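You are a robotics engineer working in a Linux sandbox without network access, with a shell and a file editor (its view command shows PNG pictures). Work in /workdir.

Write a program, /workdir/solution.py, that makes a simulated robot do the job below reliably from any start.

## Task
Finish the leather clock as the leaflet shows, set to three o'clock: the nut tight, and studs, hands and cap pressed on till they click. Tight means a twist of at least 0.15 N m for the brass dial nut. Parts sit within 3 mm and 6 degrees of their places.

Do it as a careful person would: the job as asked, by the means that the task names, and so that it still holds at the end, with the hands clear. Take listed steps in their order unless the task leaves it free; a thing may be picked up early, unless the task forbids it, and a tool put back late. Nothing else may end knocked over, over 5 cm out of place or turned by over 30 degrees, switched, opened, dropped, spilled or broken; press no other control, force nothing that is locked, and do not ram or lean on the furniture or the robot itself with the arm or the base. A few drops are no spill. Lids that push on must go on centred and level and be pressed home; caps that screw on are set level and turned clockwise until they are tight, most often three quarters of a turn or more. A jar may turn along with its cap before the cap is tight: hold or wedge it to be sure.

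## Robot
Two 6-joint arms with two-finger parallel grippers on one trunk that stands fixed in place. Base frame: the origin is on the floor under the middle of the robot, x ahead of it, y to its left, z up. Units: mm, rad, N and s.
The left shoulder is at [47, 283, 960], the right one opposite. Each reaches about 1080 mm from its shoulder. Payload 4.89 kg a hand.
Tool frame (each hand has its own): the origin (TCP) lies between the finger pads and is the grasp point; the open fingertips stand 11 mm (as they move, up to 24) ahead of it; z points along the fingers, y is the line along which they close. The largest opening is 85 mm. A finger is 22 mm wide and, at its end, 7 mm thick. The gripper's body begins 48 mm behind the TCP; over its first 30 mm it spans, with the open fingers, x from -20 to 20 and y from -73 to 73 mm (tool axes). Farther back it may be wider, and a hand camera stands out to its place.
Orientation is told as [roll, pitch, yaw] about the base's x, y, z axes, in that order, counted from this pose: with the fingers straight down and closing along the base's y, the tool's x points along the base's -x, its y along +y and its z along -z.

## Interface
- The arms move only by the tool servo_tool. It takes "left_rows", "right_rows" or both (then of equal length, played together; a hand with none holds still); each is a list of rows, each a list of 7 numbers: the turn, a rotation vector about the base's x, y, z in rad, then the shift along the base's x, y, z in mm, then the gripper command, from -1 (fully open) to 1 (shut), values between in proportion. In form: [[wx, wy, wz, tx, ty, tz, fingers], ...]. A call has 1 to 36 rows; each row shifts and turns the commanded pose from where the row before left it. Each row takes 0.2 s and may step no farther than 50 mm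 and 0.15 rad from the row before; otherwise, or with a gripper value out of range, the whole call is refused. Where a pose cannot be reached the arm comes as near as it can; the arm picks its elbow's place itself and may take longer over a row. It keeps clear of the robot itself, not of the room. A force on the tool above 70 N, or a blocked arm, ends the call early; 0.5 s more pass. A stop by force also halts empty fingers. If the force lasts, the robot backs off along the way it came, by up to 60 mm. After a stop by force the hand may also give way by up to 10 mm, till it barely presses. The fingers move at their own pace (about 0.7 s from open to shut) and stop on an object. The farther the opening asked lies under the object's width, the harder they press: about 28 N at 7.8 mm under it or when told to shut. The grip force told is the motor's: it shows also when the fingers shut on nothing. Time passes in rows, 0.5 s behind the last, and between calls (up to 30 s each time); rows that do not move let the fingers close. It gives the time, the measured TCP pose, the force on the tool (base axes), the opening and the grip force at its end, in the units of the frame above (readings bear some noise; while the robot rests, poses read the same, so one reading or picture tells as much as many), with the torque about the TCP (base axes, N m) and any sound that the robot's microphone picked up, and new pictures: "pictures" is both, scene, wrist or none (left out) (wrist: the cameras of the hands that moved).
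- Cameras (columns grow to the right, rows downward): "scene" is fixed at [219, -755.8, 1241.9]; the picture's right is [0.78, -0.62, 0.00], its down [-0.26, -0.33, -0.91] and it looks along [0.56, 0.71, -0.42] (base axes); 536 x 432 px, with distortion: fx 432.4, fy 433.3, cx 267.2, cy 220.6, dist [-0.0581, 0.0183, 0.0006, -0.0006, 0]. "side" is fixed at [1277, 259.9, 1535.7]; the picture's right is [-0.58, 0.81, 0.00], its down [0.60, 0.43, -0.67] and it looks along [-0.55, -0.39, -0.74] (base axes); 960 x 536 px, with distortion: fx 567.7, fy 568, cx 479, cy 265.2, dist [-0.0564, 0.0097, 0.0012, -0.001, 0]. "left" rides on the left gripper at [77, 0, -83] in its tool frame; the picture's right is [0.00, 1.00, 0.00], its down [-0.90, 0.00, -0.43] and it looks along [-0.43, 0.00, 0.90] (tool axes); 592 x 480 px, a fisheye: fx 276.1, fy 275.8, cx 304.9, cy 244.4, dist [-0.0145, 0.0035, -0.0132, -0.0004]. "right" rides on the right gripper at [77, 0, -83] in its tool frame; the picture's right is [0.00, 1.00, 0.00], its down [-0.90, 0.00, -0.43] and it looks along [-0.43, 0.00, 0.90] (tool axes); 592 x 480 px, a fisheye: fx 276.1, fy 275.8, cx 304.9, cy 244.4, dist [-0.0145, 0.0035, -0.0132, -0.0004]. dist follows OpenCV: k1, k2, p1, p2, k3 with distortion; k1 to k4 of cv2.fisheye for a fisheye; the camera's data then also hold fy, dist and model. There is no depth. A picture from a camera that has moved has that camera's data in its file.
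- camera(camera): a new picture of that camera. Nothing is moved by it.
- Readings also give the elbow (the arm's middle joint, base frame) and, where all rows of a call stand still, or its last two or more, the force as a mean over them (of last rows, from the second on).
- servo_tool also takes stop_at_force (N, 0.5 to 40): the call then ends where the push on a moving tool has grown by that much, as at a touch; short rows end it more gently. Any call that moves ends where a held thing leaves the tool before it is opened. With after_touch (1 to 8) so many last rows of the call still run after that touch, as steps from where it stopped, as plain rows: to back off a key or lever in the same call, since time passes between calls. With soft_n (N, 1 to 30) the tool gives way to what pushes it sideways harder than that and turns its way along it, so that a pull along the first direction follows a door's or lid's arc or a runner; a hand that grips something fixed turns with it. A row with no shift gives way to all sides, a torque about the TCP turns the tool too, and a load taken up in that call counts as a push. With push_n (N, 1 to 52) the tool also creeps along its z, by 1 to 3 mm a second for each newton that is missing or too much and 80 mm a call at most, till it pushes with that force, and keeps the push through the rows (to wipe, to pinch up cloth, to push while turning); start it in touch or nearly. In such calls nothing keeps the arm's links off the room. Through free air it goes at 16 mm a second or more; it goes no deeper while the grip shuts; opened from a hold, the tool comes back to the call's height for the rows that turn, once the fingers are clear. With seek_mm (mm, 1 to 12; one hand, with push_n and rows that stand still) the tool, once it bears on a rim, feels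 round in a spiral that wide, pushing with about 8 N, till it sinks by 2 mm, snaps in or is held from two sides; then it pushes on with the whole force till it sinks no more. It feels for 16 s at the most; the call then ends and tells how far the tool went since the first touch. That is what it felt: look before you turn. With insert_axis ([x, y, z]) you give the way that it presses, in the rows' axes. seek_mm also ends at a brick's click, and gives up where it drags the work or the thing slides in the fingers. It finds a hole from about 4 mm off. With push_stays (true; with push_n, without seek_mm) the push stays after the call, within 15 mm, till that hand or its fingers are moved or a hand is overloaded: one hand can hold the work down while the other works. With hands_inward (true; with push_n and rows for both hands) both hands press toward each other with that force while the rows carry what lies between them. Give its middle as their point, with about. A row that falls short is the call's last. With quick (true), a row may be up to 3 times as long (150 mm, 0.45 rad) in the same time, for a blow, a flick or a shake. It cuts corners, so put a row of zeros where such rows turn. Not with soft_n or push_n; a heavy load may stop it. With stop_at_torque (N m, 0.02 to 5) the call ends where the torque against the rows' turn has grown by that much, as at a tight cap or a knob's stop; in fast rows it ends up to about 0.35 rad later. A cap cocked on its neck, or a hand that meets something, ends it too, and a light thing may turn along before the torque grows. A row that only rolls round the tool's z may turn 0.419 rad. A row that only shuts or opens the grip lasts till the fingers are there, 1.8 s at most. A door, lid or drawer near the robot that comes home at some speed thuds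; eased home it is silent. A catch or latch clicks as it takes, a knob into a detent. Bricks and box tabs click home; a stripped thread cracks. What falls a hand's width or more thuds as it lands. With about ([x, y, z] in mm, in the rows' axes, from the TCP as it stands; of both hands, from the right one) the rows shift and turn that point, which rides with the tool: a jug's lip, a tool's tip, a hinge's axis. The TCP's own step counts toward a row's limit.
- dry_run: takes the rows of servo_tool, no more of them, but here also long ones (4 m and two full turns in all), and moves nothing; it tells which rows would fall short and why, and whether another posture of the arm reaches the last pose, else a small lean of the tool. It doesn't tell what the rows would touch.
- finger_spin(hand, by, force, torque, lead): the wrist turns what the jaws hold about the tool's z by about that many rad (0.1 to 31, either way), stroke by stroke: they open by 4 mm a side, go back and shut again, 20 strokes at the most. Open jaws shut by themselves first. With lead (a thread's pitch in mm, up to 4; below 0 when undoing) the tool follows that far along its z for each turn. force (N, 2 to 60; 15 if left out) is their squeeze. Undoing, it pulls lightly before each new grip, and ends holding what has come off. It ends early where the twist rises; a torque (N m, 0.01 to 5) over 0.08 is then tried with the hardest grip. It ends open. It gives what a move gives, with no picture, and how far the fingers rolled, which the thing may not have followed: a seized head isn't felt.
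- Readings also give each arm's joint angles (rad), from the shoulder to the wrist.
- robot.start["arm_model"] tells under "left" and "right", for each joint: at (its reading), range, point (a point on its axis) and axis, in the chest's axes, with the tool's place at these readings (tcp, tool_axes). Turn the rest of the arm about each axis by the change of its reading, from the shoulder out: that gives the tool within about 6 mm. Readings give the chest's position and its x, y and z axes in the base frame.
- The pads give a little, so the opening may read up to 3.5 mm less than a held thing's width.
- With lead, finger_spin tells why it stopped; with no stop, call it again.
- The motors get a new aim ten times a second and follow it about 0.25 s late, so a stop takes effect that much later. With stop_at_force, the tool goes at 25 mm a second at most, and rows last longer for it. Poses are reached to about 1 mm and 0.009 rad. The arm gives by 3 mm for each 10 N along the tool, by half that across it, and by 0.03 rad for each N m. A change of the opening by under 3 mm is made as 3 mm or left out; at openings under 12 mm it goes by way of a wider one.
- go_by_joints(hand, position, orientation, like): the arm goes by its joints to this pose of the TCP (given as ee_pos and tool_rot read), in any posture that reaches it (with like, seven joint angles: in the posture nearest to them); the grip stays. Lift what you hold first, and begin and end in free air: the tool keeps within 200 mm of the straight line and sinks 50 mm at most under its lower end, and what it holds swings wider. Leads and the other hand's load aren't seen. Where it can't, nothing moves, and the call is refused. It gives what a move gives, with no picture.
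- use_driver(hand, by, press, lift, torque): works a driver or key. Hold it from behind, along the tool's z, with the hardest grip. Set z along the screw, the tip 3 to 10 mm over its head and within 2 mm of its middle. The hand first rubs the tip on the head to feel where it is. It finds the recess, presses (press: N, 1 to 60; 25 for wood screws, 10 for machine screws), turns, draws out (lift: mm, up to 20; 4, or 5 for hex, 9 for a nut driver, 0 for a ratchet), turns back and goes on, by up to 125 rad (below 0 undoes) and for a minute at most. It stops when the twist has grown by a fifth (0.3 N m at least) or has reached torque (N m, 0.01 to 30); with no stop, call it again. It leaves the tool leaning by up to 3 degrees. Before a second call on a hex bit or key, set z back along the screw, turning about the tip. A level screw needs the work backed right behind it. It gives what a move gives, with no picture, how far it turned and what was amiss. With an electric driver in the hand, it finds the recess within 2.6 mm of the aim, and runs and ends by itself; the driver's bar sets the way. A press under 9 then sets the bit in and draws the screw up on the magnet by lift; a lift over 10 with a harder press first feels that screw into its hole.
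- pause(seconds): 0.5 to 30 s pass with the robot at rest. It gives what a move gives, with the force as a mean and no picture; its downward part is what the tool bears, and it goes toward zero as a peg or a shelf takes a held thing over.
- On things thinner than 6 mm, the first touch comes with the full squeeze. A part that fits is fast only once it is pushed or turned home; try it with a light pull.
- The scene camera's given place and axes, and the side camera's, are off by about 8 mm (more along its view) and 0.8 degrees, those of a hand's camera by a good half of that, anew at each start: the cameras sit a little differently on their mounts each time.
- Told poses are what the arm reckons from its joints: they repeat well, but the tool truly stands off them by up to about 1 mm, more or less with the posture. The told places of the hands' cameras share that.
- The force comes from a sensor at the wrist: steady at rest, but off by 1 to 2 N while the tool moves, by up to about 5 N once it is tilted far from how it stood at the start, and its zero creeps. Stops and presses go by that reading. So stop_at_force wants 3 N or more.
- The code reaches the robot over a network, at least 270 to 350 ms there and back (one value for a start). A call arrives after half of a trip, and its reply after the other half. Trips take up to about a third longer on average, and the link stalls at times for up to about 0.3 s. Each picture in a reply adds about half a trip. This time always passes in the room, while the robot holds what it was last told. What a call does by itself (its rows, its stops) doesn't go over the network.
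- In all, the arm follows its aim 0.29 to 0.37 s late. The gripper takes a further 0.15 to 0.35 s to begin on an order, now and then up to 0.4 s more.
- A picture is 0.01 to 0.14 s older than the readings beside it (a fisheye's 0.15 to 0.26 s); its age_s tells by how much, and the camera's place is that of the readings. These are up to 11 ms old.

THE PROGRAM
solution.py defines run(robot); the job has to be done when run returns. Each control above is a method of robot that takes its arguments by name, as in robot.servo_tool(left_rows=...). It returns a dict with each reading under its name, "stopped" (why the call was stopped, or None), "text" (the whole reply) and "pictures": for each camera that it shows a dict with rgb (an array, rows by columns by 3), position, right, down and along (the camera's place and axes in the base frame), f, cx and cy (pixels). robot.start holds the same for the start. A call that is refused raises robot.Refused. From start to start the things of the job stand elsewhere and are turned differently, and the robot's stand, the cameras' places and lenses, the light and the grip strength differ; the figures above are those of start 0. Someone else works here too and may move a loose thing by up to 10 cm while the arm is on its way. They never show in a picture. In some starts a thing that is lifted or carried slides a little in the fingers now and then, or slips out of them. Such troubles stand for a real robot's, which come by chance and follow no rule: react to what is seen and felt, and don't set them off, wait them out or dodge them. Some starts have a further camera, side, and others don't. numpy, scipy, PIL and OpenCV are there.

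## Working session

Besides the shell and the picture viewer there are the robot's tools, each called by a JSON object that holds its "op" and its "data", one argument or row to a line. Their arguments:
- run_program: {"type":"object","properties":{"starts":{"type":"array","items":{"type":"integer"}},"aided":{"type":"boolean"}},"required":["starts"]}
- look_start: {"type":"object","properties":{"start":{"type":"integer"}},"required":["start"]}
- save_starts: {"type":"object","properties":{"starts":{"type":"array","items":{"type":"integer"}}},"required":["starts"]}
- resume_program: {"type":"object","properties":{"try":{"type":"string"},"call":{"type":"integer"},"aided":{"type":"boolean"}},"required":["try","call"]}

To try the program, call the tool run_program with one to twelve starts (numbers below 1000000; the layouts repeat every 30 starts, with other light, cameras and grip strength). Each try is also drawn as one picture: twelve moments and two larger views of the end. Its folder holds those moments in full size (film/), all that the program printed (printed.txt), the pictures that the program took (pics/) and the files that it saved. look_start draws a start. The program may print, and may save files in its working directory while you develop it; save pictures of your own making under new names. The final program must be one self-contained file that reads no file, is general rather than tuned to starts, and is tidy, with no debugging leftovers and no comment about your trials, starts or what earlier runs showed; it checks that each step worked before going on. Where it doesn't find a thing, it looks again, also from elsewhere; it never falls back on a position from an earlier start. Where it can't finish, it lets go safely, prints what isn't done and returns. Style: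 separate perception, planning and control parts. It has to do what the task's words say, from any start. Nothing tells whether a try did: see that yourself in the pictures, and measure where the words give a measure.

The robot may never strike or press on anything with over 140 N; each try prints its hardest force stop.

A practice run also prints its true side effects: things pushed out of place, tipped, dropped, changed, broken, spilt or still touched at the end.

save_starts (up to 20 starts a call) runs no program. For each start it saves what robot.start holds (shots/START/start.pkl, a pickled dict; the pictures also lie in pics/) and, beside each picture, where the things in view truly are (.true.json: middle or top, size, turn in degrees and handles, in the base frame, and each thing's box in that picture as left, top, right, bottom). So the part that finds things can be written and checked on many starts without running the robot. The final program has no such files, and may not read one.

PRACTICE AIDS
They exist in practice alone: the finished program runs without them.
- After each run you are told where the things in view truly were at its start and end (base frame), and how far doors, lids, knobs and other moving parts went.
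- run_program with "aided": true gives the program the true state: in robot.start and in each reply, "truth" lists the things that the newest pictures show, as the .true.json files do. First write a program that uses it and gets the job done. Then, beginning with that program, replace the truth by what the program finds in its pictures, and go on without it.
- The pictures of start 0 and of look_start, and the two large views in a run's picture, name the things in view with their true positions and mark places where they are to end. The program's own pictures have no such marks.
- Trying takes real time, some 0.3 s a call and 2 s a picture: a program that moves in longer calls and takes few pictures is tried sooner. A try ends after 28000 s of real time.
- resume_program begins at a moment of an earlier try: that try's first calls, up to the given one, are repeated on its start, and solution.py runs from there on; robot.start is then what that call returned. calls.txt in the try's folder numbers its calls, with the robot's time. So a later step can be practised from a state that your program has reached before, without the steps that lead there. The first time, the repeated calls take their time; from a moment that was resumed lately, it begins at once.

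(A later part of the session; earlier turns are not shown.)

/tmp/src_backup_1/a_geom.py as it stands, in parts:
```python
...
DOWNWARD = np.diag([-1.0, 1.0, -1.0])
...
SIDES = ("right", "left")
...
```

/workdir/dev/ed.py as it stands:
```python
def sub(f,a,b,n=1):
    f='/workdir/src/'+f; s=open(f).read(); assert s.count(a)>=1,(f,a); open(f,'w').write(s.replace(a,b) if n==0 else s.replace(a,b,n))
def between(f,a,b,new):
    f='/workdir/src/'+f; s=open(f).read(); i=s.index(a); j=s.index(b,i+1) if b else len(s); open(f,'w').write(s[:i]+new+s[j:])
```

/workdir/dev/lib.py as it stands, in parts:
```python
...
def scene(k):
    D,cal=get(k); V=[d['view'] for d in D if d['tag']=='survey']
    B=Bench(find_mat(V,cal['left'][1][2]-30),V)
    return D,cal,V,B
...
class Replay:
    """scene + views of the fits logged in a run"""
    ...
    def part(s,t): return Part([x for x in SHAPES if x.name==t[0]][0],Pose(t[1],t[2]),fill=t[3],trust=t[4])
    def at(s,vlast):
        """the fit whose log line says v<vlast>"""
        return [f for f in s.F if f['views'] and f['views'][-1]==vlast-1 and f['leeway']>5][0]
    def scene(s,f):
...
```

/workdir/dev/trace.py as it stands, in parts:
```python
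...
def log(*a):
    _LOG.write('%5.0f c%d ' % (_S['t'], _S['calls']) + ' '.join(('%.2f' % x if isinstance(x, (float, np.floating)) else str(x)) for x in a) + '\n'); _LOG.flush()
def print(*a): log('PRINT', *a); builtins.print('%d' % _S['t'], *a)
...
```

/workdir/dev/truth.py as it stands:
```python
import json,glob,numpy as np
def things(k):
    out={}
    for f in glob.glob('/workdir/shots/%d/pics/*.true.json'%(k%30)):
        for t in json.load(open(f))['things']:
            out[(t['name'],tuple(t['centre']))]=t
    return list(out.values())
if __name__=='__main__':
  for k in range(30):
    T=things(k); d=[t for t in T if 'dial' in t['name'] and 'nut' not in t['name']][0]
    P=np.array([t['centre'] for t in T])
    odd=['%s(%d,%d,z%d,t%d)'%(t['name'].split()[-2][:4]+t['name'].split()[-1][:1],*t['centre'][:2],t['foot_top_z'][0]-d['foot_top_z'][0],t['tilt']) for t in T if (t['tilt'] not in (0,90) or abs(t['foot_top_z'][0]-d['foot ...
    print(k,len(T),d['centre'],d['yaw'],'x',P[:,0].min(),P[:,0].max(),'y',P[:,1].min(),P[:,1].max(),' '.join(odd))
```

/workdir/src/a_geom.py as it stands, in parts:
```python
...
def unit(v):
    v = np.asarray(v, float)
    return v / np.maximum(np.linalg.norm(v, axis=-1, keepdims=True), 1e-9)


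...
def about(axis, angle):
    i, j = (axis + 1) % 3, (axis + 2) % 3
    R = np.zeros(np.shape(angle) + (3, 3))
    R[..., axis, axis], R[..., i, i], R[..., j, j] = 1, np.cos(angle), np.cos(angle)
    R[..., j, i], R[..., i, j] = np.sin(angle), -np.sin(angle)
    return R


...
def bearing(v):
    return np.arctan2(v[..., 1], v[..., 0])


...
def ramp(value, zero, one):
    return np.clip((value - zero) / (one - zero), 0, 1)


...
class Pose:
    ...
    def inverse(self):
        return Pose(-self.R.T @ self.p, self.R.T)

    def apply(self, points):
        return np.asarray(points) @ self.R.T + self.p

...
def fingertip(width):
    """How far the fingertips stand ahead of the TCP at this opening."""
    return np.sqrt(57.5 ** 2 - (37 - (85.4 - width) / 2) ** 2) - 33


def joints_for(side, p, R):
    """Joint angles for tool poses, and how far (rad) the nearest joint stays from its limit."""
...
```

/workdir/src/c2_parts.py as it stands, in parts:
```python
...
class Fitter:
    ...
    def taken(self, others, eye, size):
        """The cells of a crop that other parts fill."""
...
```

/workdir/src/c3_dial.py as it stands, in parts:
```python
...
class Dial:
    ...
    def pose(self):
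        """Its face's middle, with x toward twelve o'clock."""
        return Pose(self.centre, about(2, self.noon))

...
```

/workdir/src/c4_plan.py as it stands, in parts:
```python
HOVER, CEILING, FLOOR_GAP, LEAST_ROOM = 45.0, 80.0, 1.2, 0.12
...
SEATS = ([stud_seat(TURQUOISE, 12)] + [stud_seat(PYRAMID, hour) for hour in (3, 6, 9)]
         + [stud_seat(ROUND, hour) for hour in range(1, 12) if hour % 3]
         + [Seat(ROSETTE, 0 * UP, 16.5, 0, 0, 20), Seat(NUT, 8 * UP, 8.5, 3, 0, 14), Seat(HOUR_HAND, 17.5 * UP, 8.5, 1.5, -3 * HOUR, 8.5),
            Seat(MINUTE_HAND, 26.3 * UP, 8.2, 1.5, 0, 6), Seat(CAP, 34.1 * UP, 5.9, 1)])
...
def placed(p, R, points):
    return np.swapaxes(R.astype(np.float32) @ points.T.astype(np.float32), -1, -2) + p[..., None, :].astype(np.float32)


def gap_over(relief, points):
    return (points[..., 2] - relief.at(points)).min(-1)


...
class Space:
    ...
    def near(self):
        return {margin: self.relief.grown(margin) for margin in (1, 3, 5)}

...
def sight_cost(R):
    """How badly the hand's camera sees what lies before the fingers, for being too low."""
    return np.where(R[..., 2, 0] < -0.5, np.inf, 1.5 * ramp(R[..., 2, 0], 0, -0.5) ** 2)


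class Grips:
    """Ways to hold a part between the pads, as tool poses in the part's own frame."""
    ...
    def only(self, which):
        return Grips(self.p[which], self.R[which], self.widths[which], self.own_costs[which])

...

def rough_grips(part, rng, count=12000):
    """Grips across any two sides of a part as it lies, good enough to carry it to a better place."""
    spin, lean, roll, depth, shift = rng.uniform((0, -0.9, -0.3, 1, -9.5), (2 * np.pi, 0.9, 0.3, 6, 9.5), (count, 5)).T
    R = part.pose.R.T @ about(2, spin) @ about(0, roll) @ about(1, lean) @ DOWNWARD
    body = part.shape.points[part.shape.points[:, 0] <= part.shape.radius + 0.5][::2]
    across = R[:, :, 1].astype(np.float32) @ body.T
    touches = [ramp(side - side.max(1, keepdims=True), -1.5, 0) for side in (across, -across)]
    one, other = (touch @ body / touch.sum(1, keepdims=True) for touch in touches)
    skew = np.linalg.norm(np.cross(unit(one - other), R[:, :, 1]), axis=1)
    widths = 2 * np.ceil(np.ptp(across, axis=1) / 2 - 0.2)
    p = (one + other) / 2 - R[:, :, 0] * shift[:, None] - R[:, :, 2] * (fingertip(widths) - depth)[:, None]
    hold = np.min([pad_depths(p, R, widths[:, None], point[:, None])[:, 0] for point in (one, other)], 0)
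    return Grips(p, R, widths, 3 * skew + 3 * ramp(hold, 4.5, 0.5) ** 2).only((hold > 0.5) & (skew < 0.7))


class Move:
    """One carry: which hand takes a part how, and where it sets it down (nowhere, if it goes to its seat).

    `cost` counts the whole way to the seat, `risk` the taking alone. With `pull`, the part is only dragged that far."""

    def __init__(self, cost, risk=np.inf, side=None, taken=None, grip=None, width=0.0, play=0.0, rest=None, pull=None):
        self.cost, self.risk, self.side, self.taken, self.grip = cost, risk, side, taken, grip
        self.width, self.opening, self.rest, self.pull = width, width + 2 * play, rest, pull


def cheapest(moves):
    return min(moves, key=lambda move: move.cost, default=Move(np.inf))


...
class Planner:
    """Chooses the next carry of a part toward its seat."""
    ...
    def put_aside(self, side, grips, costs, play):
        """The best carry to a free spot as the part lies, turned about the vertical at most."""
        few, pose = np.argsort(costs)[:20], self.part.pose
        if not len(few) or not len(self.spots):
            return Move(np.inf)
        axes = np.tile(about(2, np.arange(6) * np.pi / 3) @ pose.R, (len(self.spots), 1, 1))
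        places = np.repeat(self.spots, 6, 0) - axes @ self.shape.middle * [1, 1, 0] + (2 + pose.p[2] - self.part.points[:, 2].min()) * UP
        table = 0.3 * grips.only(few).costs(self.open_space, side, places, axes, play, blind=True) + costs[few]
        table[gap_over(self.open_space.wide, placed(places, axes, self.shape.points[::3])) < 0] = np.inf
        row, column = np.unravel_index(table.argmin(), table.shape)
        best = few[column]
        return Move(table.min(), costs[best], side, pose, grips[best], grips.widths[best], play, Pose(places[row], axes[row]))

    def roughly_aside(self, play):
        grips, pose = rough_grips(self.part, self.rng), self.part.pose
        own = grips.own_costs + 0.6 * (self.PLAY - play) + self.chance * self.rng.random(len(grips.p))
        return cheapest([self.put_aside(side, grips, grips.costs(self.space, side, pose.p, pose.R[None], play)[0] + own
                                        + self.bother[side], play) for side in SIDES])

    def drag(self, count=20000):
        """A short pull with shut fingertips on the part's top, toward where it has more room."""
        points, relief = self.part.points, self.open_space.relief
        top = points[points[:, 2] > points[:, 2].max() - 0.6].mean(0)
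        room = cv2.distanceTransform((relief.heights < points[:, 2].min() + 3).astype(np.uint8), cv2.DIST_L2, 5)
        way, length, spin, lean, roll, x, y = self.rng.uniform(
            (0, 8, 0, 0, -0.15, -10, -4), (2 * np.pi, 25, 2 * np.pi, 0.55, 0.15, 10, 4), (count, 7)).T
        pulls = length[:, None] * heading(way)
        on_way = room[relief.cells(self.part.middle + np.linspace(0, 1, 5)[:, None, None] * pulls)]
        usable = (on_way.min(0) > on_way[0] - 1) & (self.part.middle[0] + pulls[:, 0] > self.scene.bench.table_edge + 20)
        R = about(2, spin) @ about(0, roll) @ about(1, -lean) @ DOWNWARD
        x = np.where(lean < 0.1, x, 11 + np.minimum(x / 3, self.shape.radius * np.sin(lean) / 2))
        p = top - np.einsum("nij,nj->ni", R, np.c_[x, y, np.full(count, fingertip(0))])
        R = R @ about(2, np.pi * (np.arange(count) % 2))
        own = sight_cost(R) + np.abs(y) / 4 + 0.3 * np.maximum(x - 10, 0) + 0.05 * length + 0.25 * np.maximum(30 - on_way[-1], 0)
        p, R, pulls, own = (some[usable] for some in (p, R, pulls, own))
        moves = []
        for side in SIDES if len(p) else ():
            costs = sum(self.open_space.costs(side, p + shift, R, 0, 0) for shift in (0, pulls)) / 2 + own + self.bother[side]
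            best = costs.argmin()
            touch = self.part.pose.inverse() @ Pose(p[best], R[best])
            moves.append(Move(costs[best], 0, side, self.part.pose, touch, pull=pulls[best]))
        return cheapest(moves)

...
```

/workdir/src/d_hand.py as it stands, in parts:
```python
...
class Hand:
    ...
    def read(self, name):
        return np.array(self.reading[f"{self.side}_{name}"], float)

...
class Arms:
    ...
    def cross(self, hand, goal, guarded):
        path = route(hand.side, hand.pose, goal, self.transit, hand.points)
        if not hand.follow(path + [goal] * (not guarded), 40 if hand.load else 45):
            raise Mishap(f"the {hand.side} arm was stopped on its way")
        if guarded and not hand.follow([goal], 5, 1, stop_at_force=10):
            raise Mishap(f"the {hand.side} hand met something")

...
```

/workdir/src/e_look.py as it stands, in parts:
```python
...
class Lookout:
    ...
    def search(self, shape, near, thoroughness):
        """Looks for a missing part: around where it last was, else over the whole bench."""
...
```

```bash
cd /workdir && python - <<'EOF'
import re,glob,numpy as np
for f in sorted(glob.glob('runs/0[12][0-9]_*/log.txt')):
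    L=open(f).read().split('\n')
    for i,l in enumerate(L):
        if 'pull [' in l:
            pre=[x for x in L[:i] if ' fit ' in x][-1]; nx=[j for j in range(i,len(L)) if ' fit ' in L[j]]
            if not nx: continue
            g=lambda s: np.array([float(x) for x in re.search(r'\[([^\]]*)\]',s)[1].split()])
            d=g(L[nx[0]])-g(pre); st=[re.search(r'follow (\d+) err \[([^\]]*)\]',x).groups() for x in L[i:nx[0]] if re.search(r'follow \d+ err',x)]
            if np.linalg.norm(d)<60: print(f[5:16],re.search(r'tilt \d+ b\S+',pre)[0],re.search(r'el \d+',l)[0],'pull',g(l)[:2],'went',d[:2].round(),re.search(r'tilt \d+',L[nx[0]])[0],[(a,b.split()[-1]) for a,b in st])
EOF
```

```text
021_start26 tilt 81 b49 el 66 pull [19.3  0.5] went [ 1. -2.] tilt 90 [('3', '2.3')]
021_start26 tilt 90 b50 el 65 pull [ 17.8 -11.4] went [-1. -1.] tilt 49 [('3', '2.6')]
021_start26 tilt 49 b-19 el 60 pull [22.1 -2.9] went [ 5. -2.] tilt 90 []
021_start26 tilt 90 b58 el 67 pull [ 13.  -12.9] went [ 6. -4.] tilt 90 [('3', '2.7')]
021_start26 tilt 90 b56 el 61 pull [  9.4 -13.5] went [ 7. -3.] tilt 71 [('3', '3.9')]
021_start26 tilt 71 b53 el 60 pull [ 3.7 -9.7] went [ 5. -4.] tilt 72 [('15', '3.2')]
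021_start27 tilt 0 b-6 el 65 pull [8.5 1.9] went [8. 4.] tilt 39 [('3', '3.5')]
021_start27 tilt 39 b25 el 61 pull [  1.  -14.2] went [ 1. -7.] tilt 39 [('3', '3.1')]
021_start27 tilt 39 b-9 el 59 pull [-2.3 -9.1] went [-1. -5.] tilt 39 [('3', '4.1')]
021_start27 tilt 39 b-30 el 66 pull [ -0.1 -15.7] went [-4. -4.] tilt 39 [('3', '3.6')]
021_start27 tilt 39 b-49 el 60 pull [  3.7 -11.8] went [ 5. -6.] tilt 39 [('3', '4.')]
021_start27 tilt 39 b-52 el 58 pull [  0.3 -20.6] went [ 3. -5.] tilt 39 [('3', '4.1')]
021_start27 tilt 39 b-50 el 65 pull [-4.4 -8.4] went [-1. -6.] tilt 39 [('3', '4.')]
021_start27 tilt 39 b-70 el 60 pull [-0.2 -9.7] went [-0. -9.] tilt 39 [('3', '3.3'), ('15', '1.4')]
021_start27 tilt 39 b-90 el 60 pull [  0.1 -20.3] went [  2. -26.] tilt 155 [('3', '4.1')]
021_start27 tilt 155 b99 el 58 pull [ 2.6 -8.9] went [ 6. -5.] tilt 132 [('3', '3.3')]
021_start27 tilt 132 b123 el 57 pull [ -6.  -14.7] went [-4.  3.] tilt 172 [('3', '4.8')]
021_start27 tilt 172 b-109 el 58 pull [ -5.6 -12.9] went [0. 1.] tilt 179 [('3', '5.2')]
021_start27 tilt 179 b-90 el 60 pull [-3.2 12.2] went [ 0. -0.] tilt 177 [('3', '3.8')]
021_start27 tilt 177 b-79 el 60 pull [-1.5  9.5] went [0. 0.] tilt 178 [('3', '3.1')]
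021_start5/ tilt 90 b-122 el 78 pull [23.8 -5.5] went [0. 0.] tilt 89 []
022_start28 tilt 90 b-86 el 71 pull [18.   5.2] went [0. 0.] tilt 90 [('3', '2.7')]
022_start28 tilt 90 b-84 el 72 pull [23.1 -3.5] went [-0.  2.] tilt 49 [('3', '4.')]
022_start28 tilt 49 b4 el 72 pull [ 18.  -10.7] went [  9. -14.] tilt 178 []
```

```bash
cd /workdir && python - <<'EOF'
exec(open('/workdir/dev/ed.py').read())
between('c4_plan.py','def rough_grips','class Move','''def rough_grips(part, rng, count=4000):
    """Grips across any two sides of a part as it lies, also by the pads' edges: good enough to carry it to a better place."""
    spin, lean, roll, depth, shift = rng.uniform((0, -0.9, -0.3, -3, -17), (2 * np.pi, 0.9, 0.3, 6, 17), (count, 5)).T
    R, shape = part.pose.R.T @ about(2, spin) @ about(0, roll) @ about(1, lean) @ DOWNWARD, part.shape
    body = (shape.marks[shape.marks[:, 0] <= shape.radius + 0.5] - shape.middle).astype(np.float32)
    x, y, z = (R[:, :, axis].astype(np.float32) @ body.T for axis in range(3))
    inside = np.minimum(11 - np.abs(x + np.float32(shift[:, None])), np.float32(depth[:, None]) - z)
    surely, maybe = (np.array([np.where(inside > margin, side, -99).max(1) for side in (y, -y)]) for margin in (1.2, -1.3))
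    slope, share = (maybe - surely).max(0) / 2.5, (inside > 0).mean(1)
    touches = [ramp(side - most[:, None], -1.2, 0) * (inside > 1.2) + np.float32(1e-9) for side, most in zip((y, -y), surely)]
    one, other = (touch @ body / touch.sum(1, keepdims=True) for touch in touches)
    skew = np.linalg.norm(np.cross(unit(one - other), R[:, :, 1]), axis=1)
    widths = np.clip(2 * np.ceil(maybe.sum(0) / 2 - 0.2), 0, 80)
    p = shape.middle + np.einsum("nij,nj->ni", R, np.c_[-shift, (maybe[0] - maybe[1]) / 2, depth - fingertip(widths)])
    costs = 3 * skew + 4 * slope + 2.5 * ramp(share, 0.65, 0.15) ** 2
    return Grips(p, R, widths, costs).only((share > 0.15) & (slope < 0.7) & (skew < 0.7) & (surely.sum(0) > 7))


''')
sub('c4_plan.py','''        grips, pose = rough_grips(self.part, self.rng), self.part.pose
        own = grips.own_costs + 0.6 * (self.PLAY - play) + self.chance * self.rng.random(len(grips.p))
        return cheapest([self.put_aside(side, grips, grips.costs(self.space, side, pose.p, pose.R[None], play)[0] + own
                                        + self.bother[side], play) for side in SIDES])
''','''        moves, pose = [], self.part.pose
        while len(moves) < 24 and cheapest(moves).risk > 2.5:
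            grips = rough_grips(self.part, self.rng)
            own = grips.own_costs + 0.6 * (self.PLAY - play) + self.chance * self.rng.random(len(grips.p))
            moves += [self.put_aside(side, grips, grips.costs(self.space, side, pose.p, pose.R[None], play)[0] + own
                                     + self.bother[side], play) for side in SIDES]
        return cheapest(moves)
''')
sub('c4_plan.py','''        if not len(few) or not len(self.spots):''','''        if not np.isfinite(costs).any() or not len(self.spots):''')
EOF
cat > dev/r8.py <<'EOF'
exec(open('/workdir/dev/lib.py').read())
import re
for run in sys.argv[1:]:
    R=Replay(run); L=open('/workdir/runs/%s/log.txt'%run).read().split('\n'); n=0
    for i,l in enumerate(L):
        if 'pull [' in l and n<4:
            n+=1; vl=int(re.search(r'v(\d+)$',[x for x in L[:i] if ' fit ' in x][-1])[1]); f=R.at(vl); sc,part,views=R.scene(f); part.pose=R.part(f['fit']).pose
            P=Planner(sc,part,[s for s in SEATS if s.shape is part.shape][0]); out=[]
            for play in (4.,2.):
                t=time.time(); m=P.roughly_aside(play)
                if m.side: T=m.taken@m.grip; out.append('risk %.1f el %d w %d at %s %.0fs'%(m.risk,np.degrees(np.arcsin(-T.R[2,2])),m.width,(T.inverse().apply(part.middle)-[0,0,fingertip(m.width)]).round(1),time.time()-t))
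                else: out.append('none %.0fs'%(time.time()-t))
            print(run,part.shape.name[:5],sc.bench.pose.inverse().apply(part.middle).round(),'tilt %d b%d'%(np.degrees(part.tilt),np.degrees(bearing(part.pose.R[:,2]))),out,flush=True)
EOF
export OMP_NUM_THREADS=1 OPENBLAS_NUM_THREADS=1; python dev/r8.py 021_start5 021_start26 & python dev/r8.py 021_start27 022_start28; wait
```

```text
021_start5 round [359. 259.  -0.] tilt 90 b-122 ['risk 4.5 el 77 w 22 at [14.2 -3.1 -1. ] 4s', 'risk 5.8 el 78 w 20 at [14.4 -2.1 -0.5] 3s']
021_start27 turqu [365. 120.   6.] tilt 0 b-16 ['risk 4.9 el 67 w 24 at [ 9.3 -0.2 -1.1] 4s', 'risk 4.4 el 69 w 22 at [-11.1  -0.   -5.4] 3s']
021_start26 round [361. -76.   0.] tilt 83 b50 ['none 2s', 'none 2s']
021_start27 turqu [373. 124.   4.] tilt 39 b25 ['risk 3.9 el 65 w 24 at [-7.6 -0.6 -1.4] 4s', 'risk 5.1 el 68 w 24 at [-7.9 -0.4 -1.3] 3s']
021_start26 round [361. -75.   0.] tilt 81 b49 ['none 2s', 'none 3s']
021_start27 turqu [374. 117.   4.] tilt 39 b-9 ['risk 4.7 el 64 w 24 at [ 5.8 -0.2  1.1] 3s', 'risk 4.1 el 65 w 24 at [-5.7  0.4 -2. ] 4s']
021_start26 round [361. -77.  -0.] tilt 90 b50 ['none 3s', 'none 3s']
021_start27 turqu [373. 112.   4.] tilt 39 b-30 ['risk 5.6 el 64 w 24 at [ 6.6 -0.8  0.8] 3s', 'risk 4.3 el 68 w 24 at [ 6.1 -0.9 -3.6] 3s']
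021_start26 round [360. -78.   2.] tilt 49 b-19 ['risk 7.4 el 69 w 16 at [14.3  0.3 -0.8] 3s', 'risk 9.9 el 66 w 18 at [12.3  0.1 -0.1] 3s']
022_start28 round [361. 183.  -0.] tilt 90 b-86 ['risk 5.8 el 76 w 12 at [15.2 -0.2 -3.5] 3s', 'risk 7.7 el 70 w 22 at [ 9.1 -3.4  2.5] 2s']
022_start28 round [361. 183.  -0.] tilt 90 b-84 ['risk 6.5 el 71 w 16 at [13.7 -1.1 -1.2] 3s', 'none 3s']
022_start28 round [361. 185.   2.] tilt 49 b4 ['risk 4.9 el 68 w 16 at [11.8 -0.1  1.4] 3s', 'risk 5.3 el 74 w 16 at [13.7 -0.1 -5.5] 2s']
```

```bash
cd /workdir && python - <<'EOF'
exec(open('/workdir/dev/ed.py').read())
sub('c4_plan.py','''def rough_grips(part, rng, count=4000):
    """Grips across any two sides of a part as it lies, also by the pads' edges: good enough to carry it to a better place."""
    spin, lean, roll, depth, shift = rng.uniform((0, -0.9, -0.3, -3, -17), (2 * np.pi, 0.9, 0.3, 6, 17), (count, 5)).T
    R, shape = part.pose.R.T @ about(2, spin) @ about(0, roll) @ about(1, lean) @ DOWNWARD, part.shape
''','''def rough_grips(part, space, side, rng):
    """Grips across any two sides of a part as it lies, also by the pads' edges: good enough to carry it to a better place."""
    spin, lean, roll, depth, shift = rng.uniform((0, -0.9, -0.3, -3, -17), (2 * np.pi, 0.9, 0.3, 6, 17), (40000, 5)).T
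    R, shape = about(2, spin) @ about(0, roll) @ about(1, lean) @ DOWNWARD, part.shape
    p = part.middle - R[:, :, 0] * shift[:, None] + R[:, :, 2] * (depth - fingertip(0))[:, None]
    likely = np.nonzero(np.isfinite(sight_cost(R)) & (joints_for(side, p, R)[1] > LEAST_ROOM))[0]
    edges = np.array([(x, y, fingertip(0) - back) for x in (-11, 11) for y in (-1, 1) for back in range(0, 36, 4)]) * [1, shape.radius + 5, 1]
    likely = likely[gap_over(space.near[1], placed(p[likely], R[likely], edges)) > 0][:2500]
    R, depth, shift = part.pose.R.T @ R[likely], depth[likely], shift[likely]
''')
sub('c4_plan.py','''np.where(inside > margin, side, -99).max(1) for side in (y, -y)''','''np.where(inside > margin, out, -99).max(1) for out in (y, -y)''')
sub('c4_plan.py','''ramp(side - most[:, None], -1.2, 0) * (inside > 1.2) + np.float32(1e-9) for side, most in''','''ramp(out - most[:, None], -1.2, 0) * (inside > 1.2) + np.float32(1e-9) for out, most in''')
between('c4_plan.py','        while len(moves) < 24','    def drag','''        for side in SIDES * 6:
            grips = rough_grips(self.part, self.space, side, self.rng)
            own = grips.own_costs + 0.6 * (self.PLAY - play) + self.bother[side] + self.chance * self.rng.random(len(grips.p))
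            moves.append(self.put_aside(side, grips, grips.costs(self.space, side, pose.p, pose.R[None], play)[0] + own, play))
            if len(moves) > 1 and cheapest(moves).risk < 2.5:
                break
        return cheapest(moves)

''')
EOF
export OMP_NUM_THREADS=1 OPENBLAS_NUM_THREADS=1; python dev/r8.py 021_start5 021_start26 & python dev/r8.py 021_start27 022_start28; wait
```

```text
021_start27 turqu [365. 120.   6.] tilt 0 b-16 ['risk 3.8 el 70 w 24 at [10.6 -0.1 -4.3] 1s', 'risk 4.6 el 66 w 24 at [ 8.6 -0.5 -5.3] 1s']
021_start5 round [359. 259.  -0.] tilt 90 b-122 ['risk 2.6 el 81 w 20 at [12.8 -2.5 -4.3] 2s', 'risk 4.3 el 82 w 20 at [12.9 -2.4 -3.2] 1s']
021_start26 round [361. -76.   0.] tilt 83 b50 ['none 1s', 'risk 8.4 el 68 w 18 at [12.   1.  -0.3] 1s']
021_start27 turqu [373. 124.   4.] tilt 39 b25 ['risk 3.4 el 70 w 24 at [ 2.7  0.3 -1.8] 1s', 'risk 3.9 el 67 w 24 at [-6.9 -0.8 -3.3] 1s']
021_start26 round [361. -75.   0.] tilt 81 b49 ['none 1s', 'none 1s']
021_start26 round [361. -77.  -0.] tilt 90 b50 ['none 1s', 'risk 8.2 el 70 w 18 at [12.6  1.  -0.7] 1s']
021_start27 turqu [374. 117.   4.] tilt 39 b-9 ['risk 3.5 el 65 w 22 at [ 7.9 -0.  -4. ] 1s', 'risk 3.4 el 68 w 24 at [-3.8  0.4 -3. ] 1s']
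021_start26 round [360. -78.   2.] tilt 49 b-19 ['risk 5.7 el 69 w 16 at [13.1  0.2 -1.4] 1s', 'risk 9.5 el 68 w 18 at [12.4  0.1  0.1] 1s']
021_start27 turqu [373. 112.   4.] tilt 39 b-30 ['risk 3.3 el 67 w 24 at [ 6.9 -1.1 -3. ] 1s', 'risk 3.3 el 68 w 24 at [-5.   0.9 -3.6] 1s']
022_start28 round [361. 183.  -0.] tilt 90 b-86 ['risk 5.2 el 72 w 22 at [ 6.6 -3.4  1.4] 1s', 'risk 5.9 el 75 w 12 at [14.5 -0.3 -4.4] 1s']
022_start28 round [361. 183.  -0.] tilt 90 b-84 ['risk 4.8 el 74 w 14 at [14.3 -0.3 -3.8] 1s', 'risk 6.4 el 72 w 22 at [ 9.4 -3.4  1.4] 1s']
022_start28 round [361. 185.   2.] tilt 49 b4 ['risk 3.3 el 71 w 16 at [12.9  0.  -2.3] 1s', 'risk 4.5 el 74 w 16 at [11.  -0.  -1.7] 1s']
```

```bash
cd /workdir; wc -l src/*; cat src/f_task.py
```

```text
   117 src/a_geom.py
   182 src/b_view.py
   159 src/c1_bench.py
   387 src/c2_parts.py
   139 src/c3_dial.py
   454 src/c4_plan.py
   166 src/d_hand.py
   179 src/e_look.py
   325 src/f_task.py
  2108 total


class Clockmaker:
    """Puts the clock together, part by part."""
    TRIES, NUT_TORQUE = 16, 0.22

    def __init__(self, robot):
        self.arms = Arms(robot)
        self.lookout = Lookout(self.arms)
        self.to_do = list(SEATS)
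        self.last_seen = None

    @property
    def scene(self):
        return self.lookout.scene

    def work(self):
        self.lookout.get_to_know()
        while self.to_do:
            self.install(self.to_do[0])
            self.to_do.pop(0)

    def install(self, seat):
        """Gets a part into its seat and fast, whatever happens on the way."""
        in_seat, setbacks, searches = False, 0, 0
        for _ in range(self.TRIES + 6):
            try:
                if self.lookout.troubled:
                    self.recover()
                if not in_seat and not any(part.shape is seat.shape for part in self.scene.loose):
                    self.lookout.search(seat.shape, self.last_seen, searches)
                    self.last_seen, searches = None, searches + 1
                in_seat = in_seat or self.advance(seat, min(0.6 * setbacks, 2.5))
                if in_seat and self.fasten(seat):
                    return self.scene.dial.fitted.append((seat.shape, seat.pose))
                in_seat, self.last_seen = False, (self.scene.dial.pose @ seat.pose).p if in_seat else self.last_seen
            except Mishap as mishap:
                print(f"{seat.name}: {mishap}; trying again")
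                in_seat = in_seat or self.lost_over(seat)
                self.lookout.troubled, setbacks = True, setbacks + 1
            if setbacks > self.TRIES or searches > 6:
                break
        raise Stuck(f"the {seat.name} could not be put on")

    def lost_over(self, seat):
        """Whether the part has left the fingers right over its seat, so that it may have dropped into it."""
        hand, place = self.arms.hands[self.arms.active], (self.scene.dial.pose @ seat.pose).p
        return bool(hand.load and hand.width < 4 and np.linalg.norm(((hand.pose @ hand.load.pose).p - place)[:2]) < 4)

    def recover(self):
        """Empties the hands, lifts them clear and makes sure of the dial."""
        for hand in self.arms.hands.values():
            if hand.load and hand.width > 4:
                self.put_away(hand)
            elif hand.load:
                self.last_seen, hand.load = hand.pose.p, None
        self.lookout.find_dial()
        self.lookout.troubled = False

    def choose(self, seat, chance):
        """The part of the right kind that has most room around it and lies nearest."""
        parts = [part for part in self.scene.loose if part.shape is seat.shape]
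        hand, bench = self.arms.hands[self.arms.active], self.scene.bench
        return min(parts, default=None, key=lambda part: np.linalg.norm(part.middle - hand.pose.p) + 3 * bench.beyond_mat(part.middle)
                   + 300 * ramp(part.fill, 0.6, 0.2) + 300 * chance * self.lookout.rng.random())

    def advance(self, seat, chance):
        """Makes the next carry toward a seat; says whether a part sits in it now."""
        part, lookout = self.choose(seat, chance), self.lookout
        if part is None:
            return False
        move = Planner(self.scene, part, seat, chance).next_move()
        side = move.side if move else "left" if part.middle[1] > 0 else "right"
        for _ in range(2):
            views = lookout.inspect(side, part)
            if views is None:
                self.scene.loose.remove(part)
                lookout.mistakes.append(part)
                self.last_seen = part.middle
                return False
            if part.tilt < 0.3 and np.linalg.norm((part.pose.p - (self.scene.dial.pose @ seat.pose).p) * [1, 1, 0.5]) < 2.5:
                self.scene.loose.remove(part)
                return True
            move = Planner(self.scene, part, seat, chance, side).next_move()
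            if move is None:
                raise Mishap("no hand can get at it")
            if move.side == side:
                break
            side = move.side
        hand = self.arms.hands[move.side]
        if move.pull is not None:
            self.drag(hand, part, move, views)
            return False
        self.take(hand, part, move, views)
        if move.rest:
            self.set_down(hand, move.rest)
            return False
        self.insert(hand, seat)
        return True

    def close_in(self, hand, part, move, views):
        """Hovers over a part and has a last look; gives the part's pose as the hand will meet it."""
        tool = move.taken @ move.grip
        hand.opening = move.opening
        self.arms.travel(hand.side, tool.shifted(-HOVER * tool.R[:, 2]))
        return move.taken.shifted(self.lookout.last_look(hand, part, views))

    def take(self, hand, part, move, views):
        taken = self.close_in(hand, part, move, views)
        tool = taken @ move.grip
        near = tool.shifted(-20 * tool.R[:, 2])
        if hand.follow([near], 5, 1, stop_at_force=8):
            hand.settle(near, 0.6, 1)
            hand.follow([tool], 3, 1, stop_at_force=5)
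        if np.linalg.norm(hand.pose.p - tool.p) > 2.5:
            hand.follow([tool.shifted(-HOVER * tool.R[:, 2])], 10)
            raise Mishap("the fingers met something")
        hand.grip(0)
        if hand.width < 5 or (abs(hand.width - move.width) > 2.5 and not move.rest):
            hand.grip(move.opening)
            hand.rise(HOVER, 10)
            raise Mishap("the fingers did not close on it as they should")
        held = hand.pose.inverse() @ taken
        held.R = move.grip.R.T
        held.p[1] = move.grip.inverse().p[1]
        hand.load = Part(part.shape, held)
        self.scene.loose.remove(part)
        hand.rise(25, 6)

    def drag(self, hand, part, move, views):
        tool = self.close_in(hand, part, move, views) @ move.grip
        hand.follow([tool.shifted(4 * UP)], 4, 1, stop_at_force=6)
        hand.follow([tool.shifted(-3.5 * UP)], 0.8, 1, stop_at_force=3)
        hand.follow([Pose(hand.pose.p + move.pull - 1.5 * UP, tool.R)], 2, 2, stop_at_force=15)
        hand.rise(20, 4)
        part.pose = part.pose.shifted(move.pull)

    def set_down(self, hand, rest):
        tool, shape = rest @ hand.load.pose.inverse(), hand.load.shape
        self.arms.travel(hand.side, tool.shifted(10 * UP))
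        hand.follow([tool.shifted(-0.8 * UP)], 1.8, 1, stop_at_force=4)
        hand.let_go()
        hand.rise(25, 8)
        self.scene.loose.append(Part(shape, rest.shifted((self.scene.bench.level - rest.apply(shape.points)[:, 2].min()) * UP), trust=0.15))

    def put_away(self, hand):
        """Lays what the hand holds on a free spot."""
        planner = Planner(self.scene, Part(hand.load.shape, hand.pose @ hand.load.pose), None)
        move = planner.put_aside(hand.side, single_grip(hand.load.pose.inverse(), hand.width), np.zeros(1), planner.PLAY)
        if np.isinf(move.cost):
            raise Stuck("there is no room to put a part down")
        self.set_down(hand, move.rest)

    def insert(self, hand, seat):
        """Carries the held part over its seat, lowers it in and lets go."""
        shape, dial, grip = seat.shape, self.scene.dial, hand.load.pose.inverse()
        start = 2.5 + (seat.entry if shape.pin else SHAFT_HEIGHT - seat.pose.p[2])
        view = None
        for _ in range(4):
            axes, costs, gaps = seat_poses(Space(self.scene.obstacles()), hand.side, seat, dial, single_grip(grip, 2 * shape.radius))
            tools = [Pose((dial.pose @ seat.pose).p, R) @ grip for R in axes]
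            now = joints_for(hand.side, hand.pose.p, hand.pose.R)[0]
            costs = costs[:, 0] + [0.15 * np.abs(joints_for(hand.side, tool.p, tool.R)[0] - now).max() for tool in tools]
            if np.isinf(costs.min()):
                raise Mishap("the hand can't bring it there as it holds it")
            tool, on_dial = tools[costs.argmin()], dial.pose.R.T @ axes[costs.argmin()]
            self.arms.travel(hand.side, tool.shifted(start * UP - 32 * tool.R[:, 2]))
            view = self.lookout.check_dial(hand)
            if view:
                break
        else:
            raise Mishap("the dial can't be made out from above the seat")
        place = (dial.pose @ seat.pose).p
        home = Pose(find_hole(view, place) if shape.pin else place, dial.pose.R @ on_dial) @ grip
        self.feel_in(hand, home, seat, start, gaps[0])
        if shape is not NUT:
            hand.let_go(3)
            hand.rise(start + 10, 8)

    def feel_in(self, hand, home, seat, start, gap):
        """Lowers a part till it is well in; where it bears on something, lifts it and tries beside."""
        guess, height = Guess(0.8, 1.0 if seat.shape.pin else 0.7), start
        for _ in range(20):
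            aside = guess.likeliest()
            above = home.shifted(aside + height * UP)
            hand.follow([above], 5, 1, stop_at_force=10)
            hand.settle(above)
            hand.follow([home.shifted(aside + gap * UP)], 1.2 if seat.shape.pin else 2, 2, stop_at_force=4)
            reached = hand.pose.p - home.p
            if reached[2] < max(seat.entry - 2.3, gap + 0.9):
                break
            guess.rule_out(reached)
            height = min(reached[2] + 2.5, start + 4)
            hand.rise(2.5)
        else:
            hand.rise(start + 10, 8)
            raise Mishap("it would not go in")
        if not seat.shape.pin and seat.shape is not NUT and reached[2] > gap + 1:
            hand.follow([home.shifted(aside + (gap - 3) * UP)], 1.2, 1, stop_at_force=9)
            hand.follow([hand.pose])

    def fasten(self, seat):
        """Makes a seated part fast; says whether it was found there."""
        if seat.shape is NUT:
            return self.tighten(seat)
        if not self.press(seat):
            return False
        if seat.shape.blade:
            self.set_time(seat)
        return True

    def over_dial(self, side, on_dial, opening):
        """Brings a hand over a pose that is given on the dial, and gives that pose as the hand then sees it."""
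        hand, dial = self.arms.hands[side], self.scene.dial
        hand.opening = opening
        tool = dial.pose @ on_dial
        self.arms.travel(side, tool.shifted(max(35, dial.centre[2] + SHAFT_HEIGHT + 36 - tool.p[2]) * UP))
        return dial.pose @ on_dial if self.lookout.check_dial(hand) else None

    def push_on(self, seat, force):
        """Pushes on a seated part with the fingertips; gives how far above home it stays, or None if nothing is there."""
        for _ in range(3):
            planned = plan_press(self.scene, seat, self.arms.active)
            if planned is None:
                raise Mishap("no hand can press it")
            hand, tool = self.arms.hands[planned[0]], self.over_dial(*planned, seat.press_opening)
            if tool:
                break
        else:
            raise Mishap("the dial can't be made out from above the seat")
        if hand.follow([tool.shifted(8 * UP)], 4, 1, stop_at_force=min(force, 8)):
            hand.settle(tool.shifted(8 * UP), 0.6, 1)
        hand.follow([tool.shifted(-(3 + force / 1.8) * UP)], 1.3, 1, stop_at_force=force)
        height, stopped = hand.pose.p[2] - tool.p[2], hand.stopped
        hand.rise(15, 6)
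        return height if stopped and height > -4 else None

    def press(self, seat):
        """Presses a part down till it clicks; says whether it was there to be pressed."""
        for force in (6, 10, 16, 22) if seat.shape is ROSETTE else (22, 26, 32, 40):
            clicks = self.arms.clicks
            height = self.push_on(seat, force)
            if height is None:
                return False
            if height < 2.2 and (self.arms.clicks > clicks or force > 22 or seat.shape is ROSETTE):
                return True
        raise Mishap("it did not go home")

    def grip_on_shaft(self, seat, height, turned, by):
        """Shuts the fingers from above on a part that sits on the shaft, ready to turn it by some angle; gives the hand."""
        side, dial, width = self.arms.active, self.scene.dial, 2 * seat.shape.radius
        poses = [seat.pose @ Pose((fingertip(width) + height + 3) * UP, about(2, turned + flip) @ DOWNWARD) for flip in (0, np.pi)]
        on_dial = max(poses, key=lambda pose: joints_for(side, (dial.pose @ pose).p, about(2, by / 2) @ (dial.pose @ pose).R)[1])
        hand, tool = self.arms.hands[side], self.over_dial(side, on_dial, width + 9)
        if not tool or not hand.follow([tool], 3, 1, stop_at_force=6):
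            raise Mishap("the fingers could not get round it")
        hand.grip(0)
        return hand

    def tighten(self, seat):
        """Turns the nut down till it is tight, then feels whether it is all the way down; says whether it was there."""
        hand, tight = self.arms.hands[self.arms.active], False
        for _ in range(4):
            if not hand.load:
                height = self.push_on(seat, 6)
                if height is None or tight and height < 2.2:
                    return height is not None
                hand = self.grip_on_shaft(seat, height, 0, 0)
            if tight:
                hand.spin(by=-2, force=45, lead=-NUT_PITCH)
            for _ in range(4):
                hand.spin(by=12, force=30, torque=self.NUT_TORQUE, lead=NUT_PITCH)
                tight = "torque" in (hand.stopped or "")
                if tight:
                    break
            hand.rise(45, 10)
            self.lookout.find_dial()
        raise Mishap("it did not get tight")

    def set_time(self, seat):
        """Checks where a clock hand points, and turns it by its hub where it is off."""
        for _ in range(4):
            side, dial = self.arms.active, self.scene.dial
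            views = self.lookout.around(side, dial.centre, 2, 185, 50)
            centres = [find_face(view, dial.centre, 12) for view in views]
            if not views or any(centre is None or np.linalg.norm(centre - dial.centre) > 3 for centre in centres):
                self.lookout.find_dial()
                continue
            dial.noon = true_noon(views, dial)
            error = turn_error(seat.shape, dial.pose @ seat.pose, views, self.scene)
            if abs(error) < np.radians(3):
                return
            hand = self.grip_on_shaft(seat, 0, error, -error)
            hand.follow([Pose(hand.pose.p, about(2, -error * share) @ hand.pose.R) for share in np.linspace(0.1, 1, 10)], rest=1)
            hand.let_go()
            hand.rise(40, 10)
        raise Mishap("it does not point where it should")

    def leave(self):
        """Empties the hands and takes them away from the bench."""
        for side, hand in self.arms.hands.items():
            try:
                if hand.load and hand.width > 4:
                    self.put_away(hand)
            except (Mishap, Stuck):
                if hand.width > 4:
                    hand.follow([hand.pose.shifted(-150 * UP)], 4, stop_at_force=4)
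                hand.let_go()
            hand.load = None
            try:
                self.arms.park(side)
            except Mishap:
                hand.rise(60, 10)


def run(robot):
    maker = Clockmaker(robot)
    try:
        maker.work()
    except (Stuck, Mishap, robot.Refused) as trouble:
        print(f"Giving up: {trouble}. Not done: {', '.join(seat.name for seat in maker.to_do)}.")
    else:
        print("The clock is finished and set to three o'clock.")
    finally:
        maker.leave()
```

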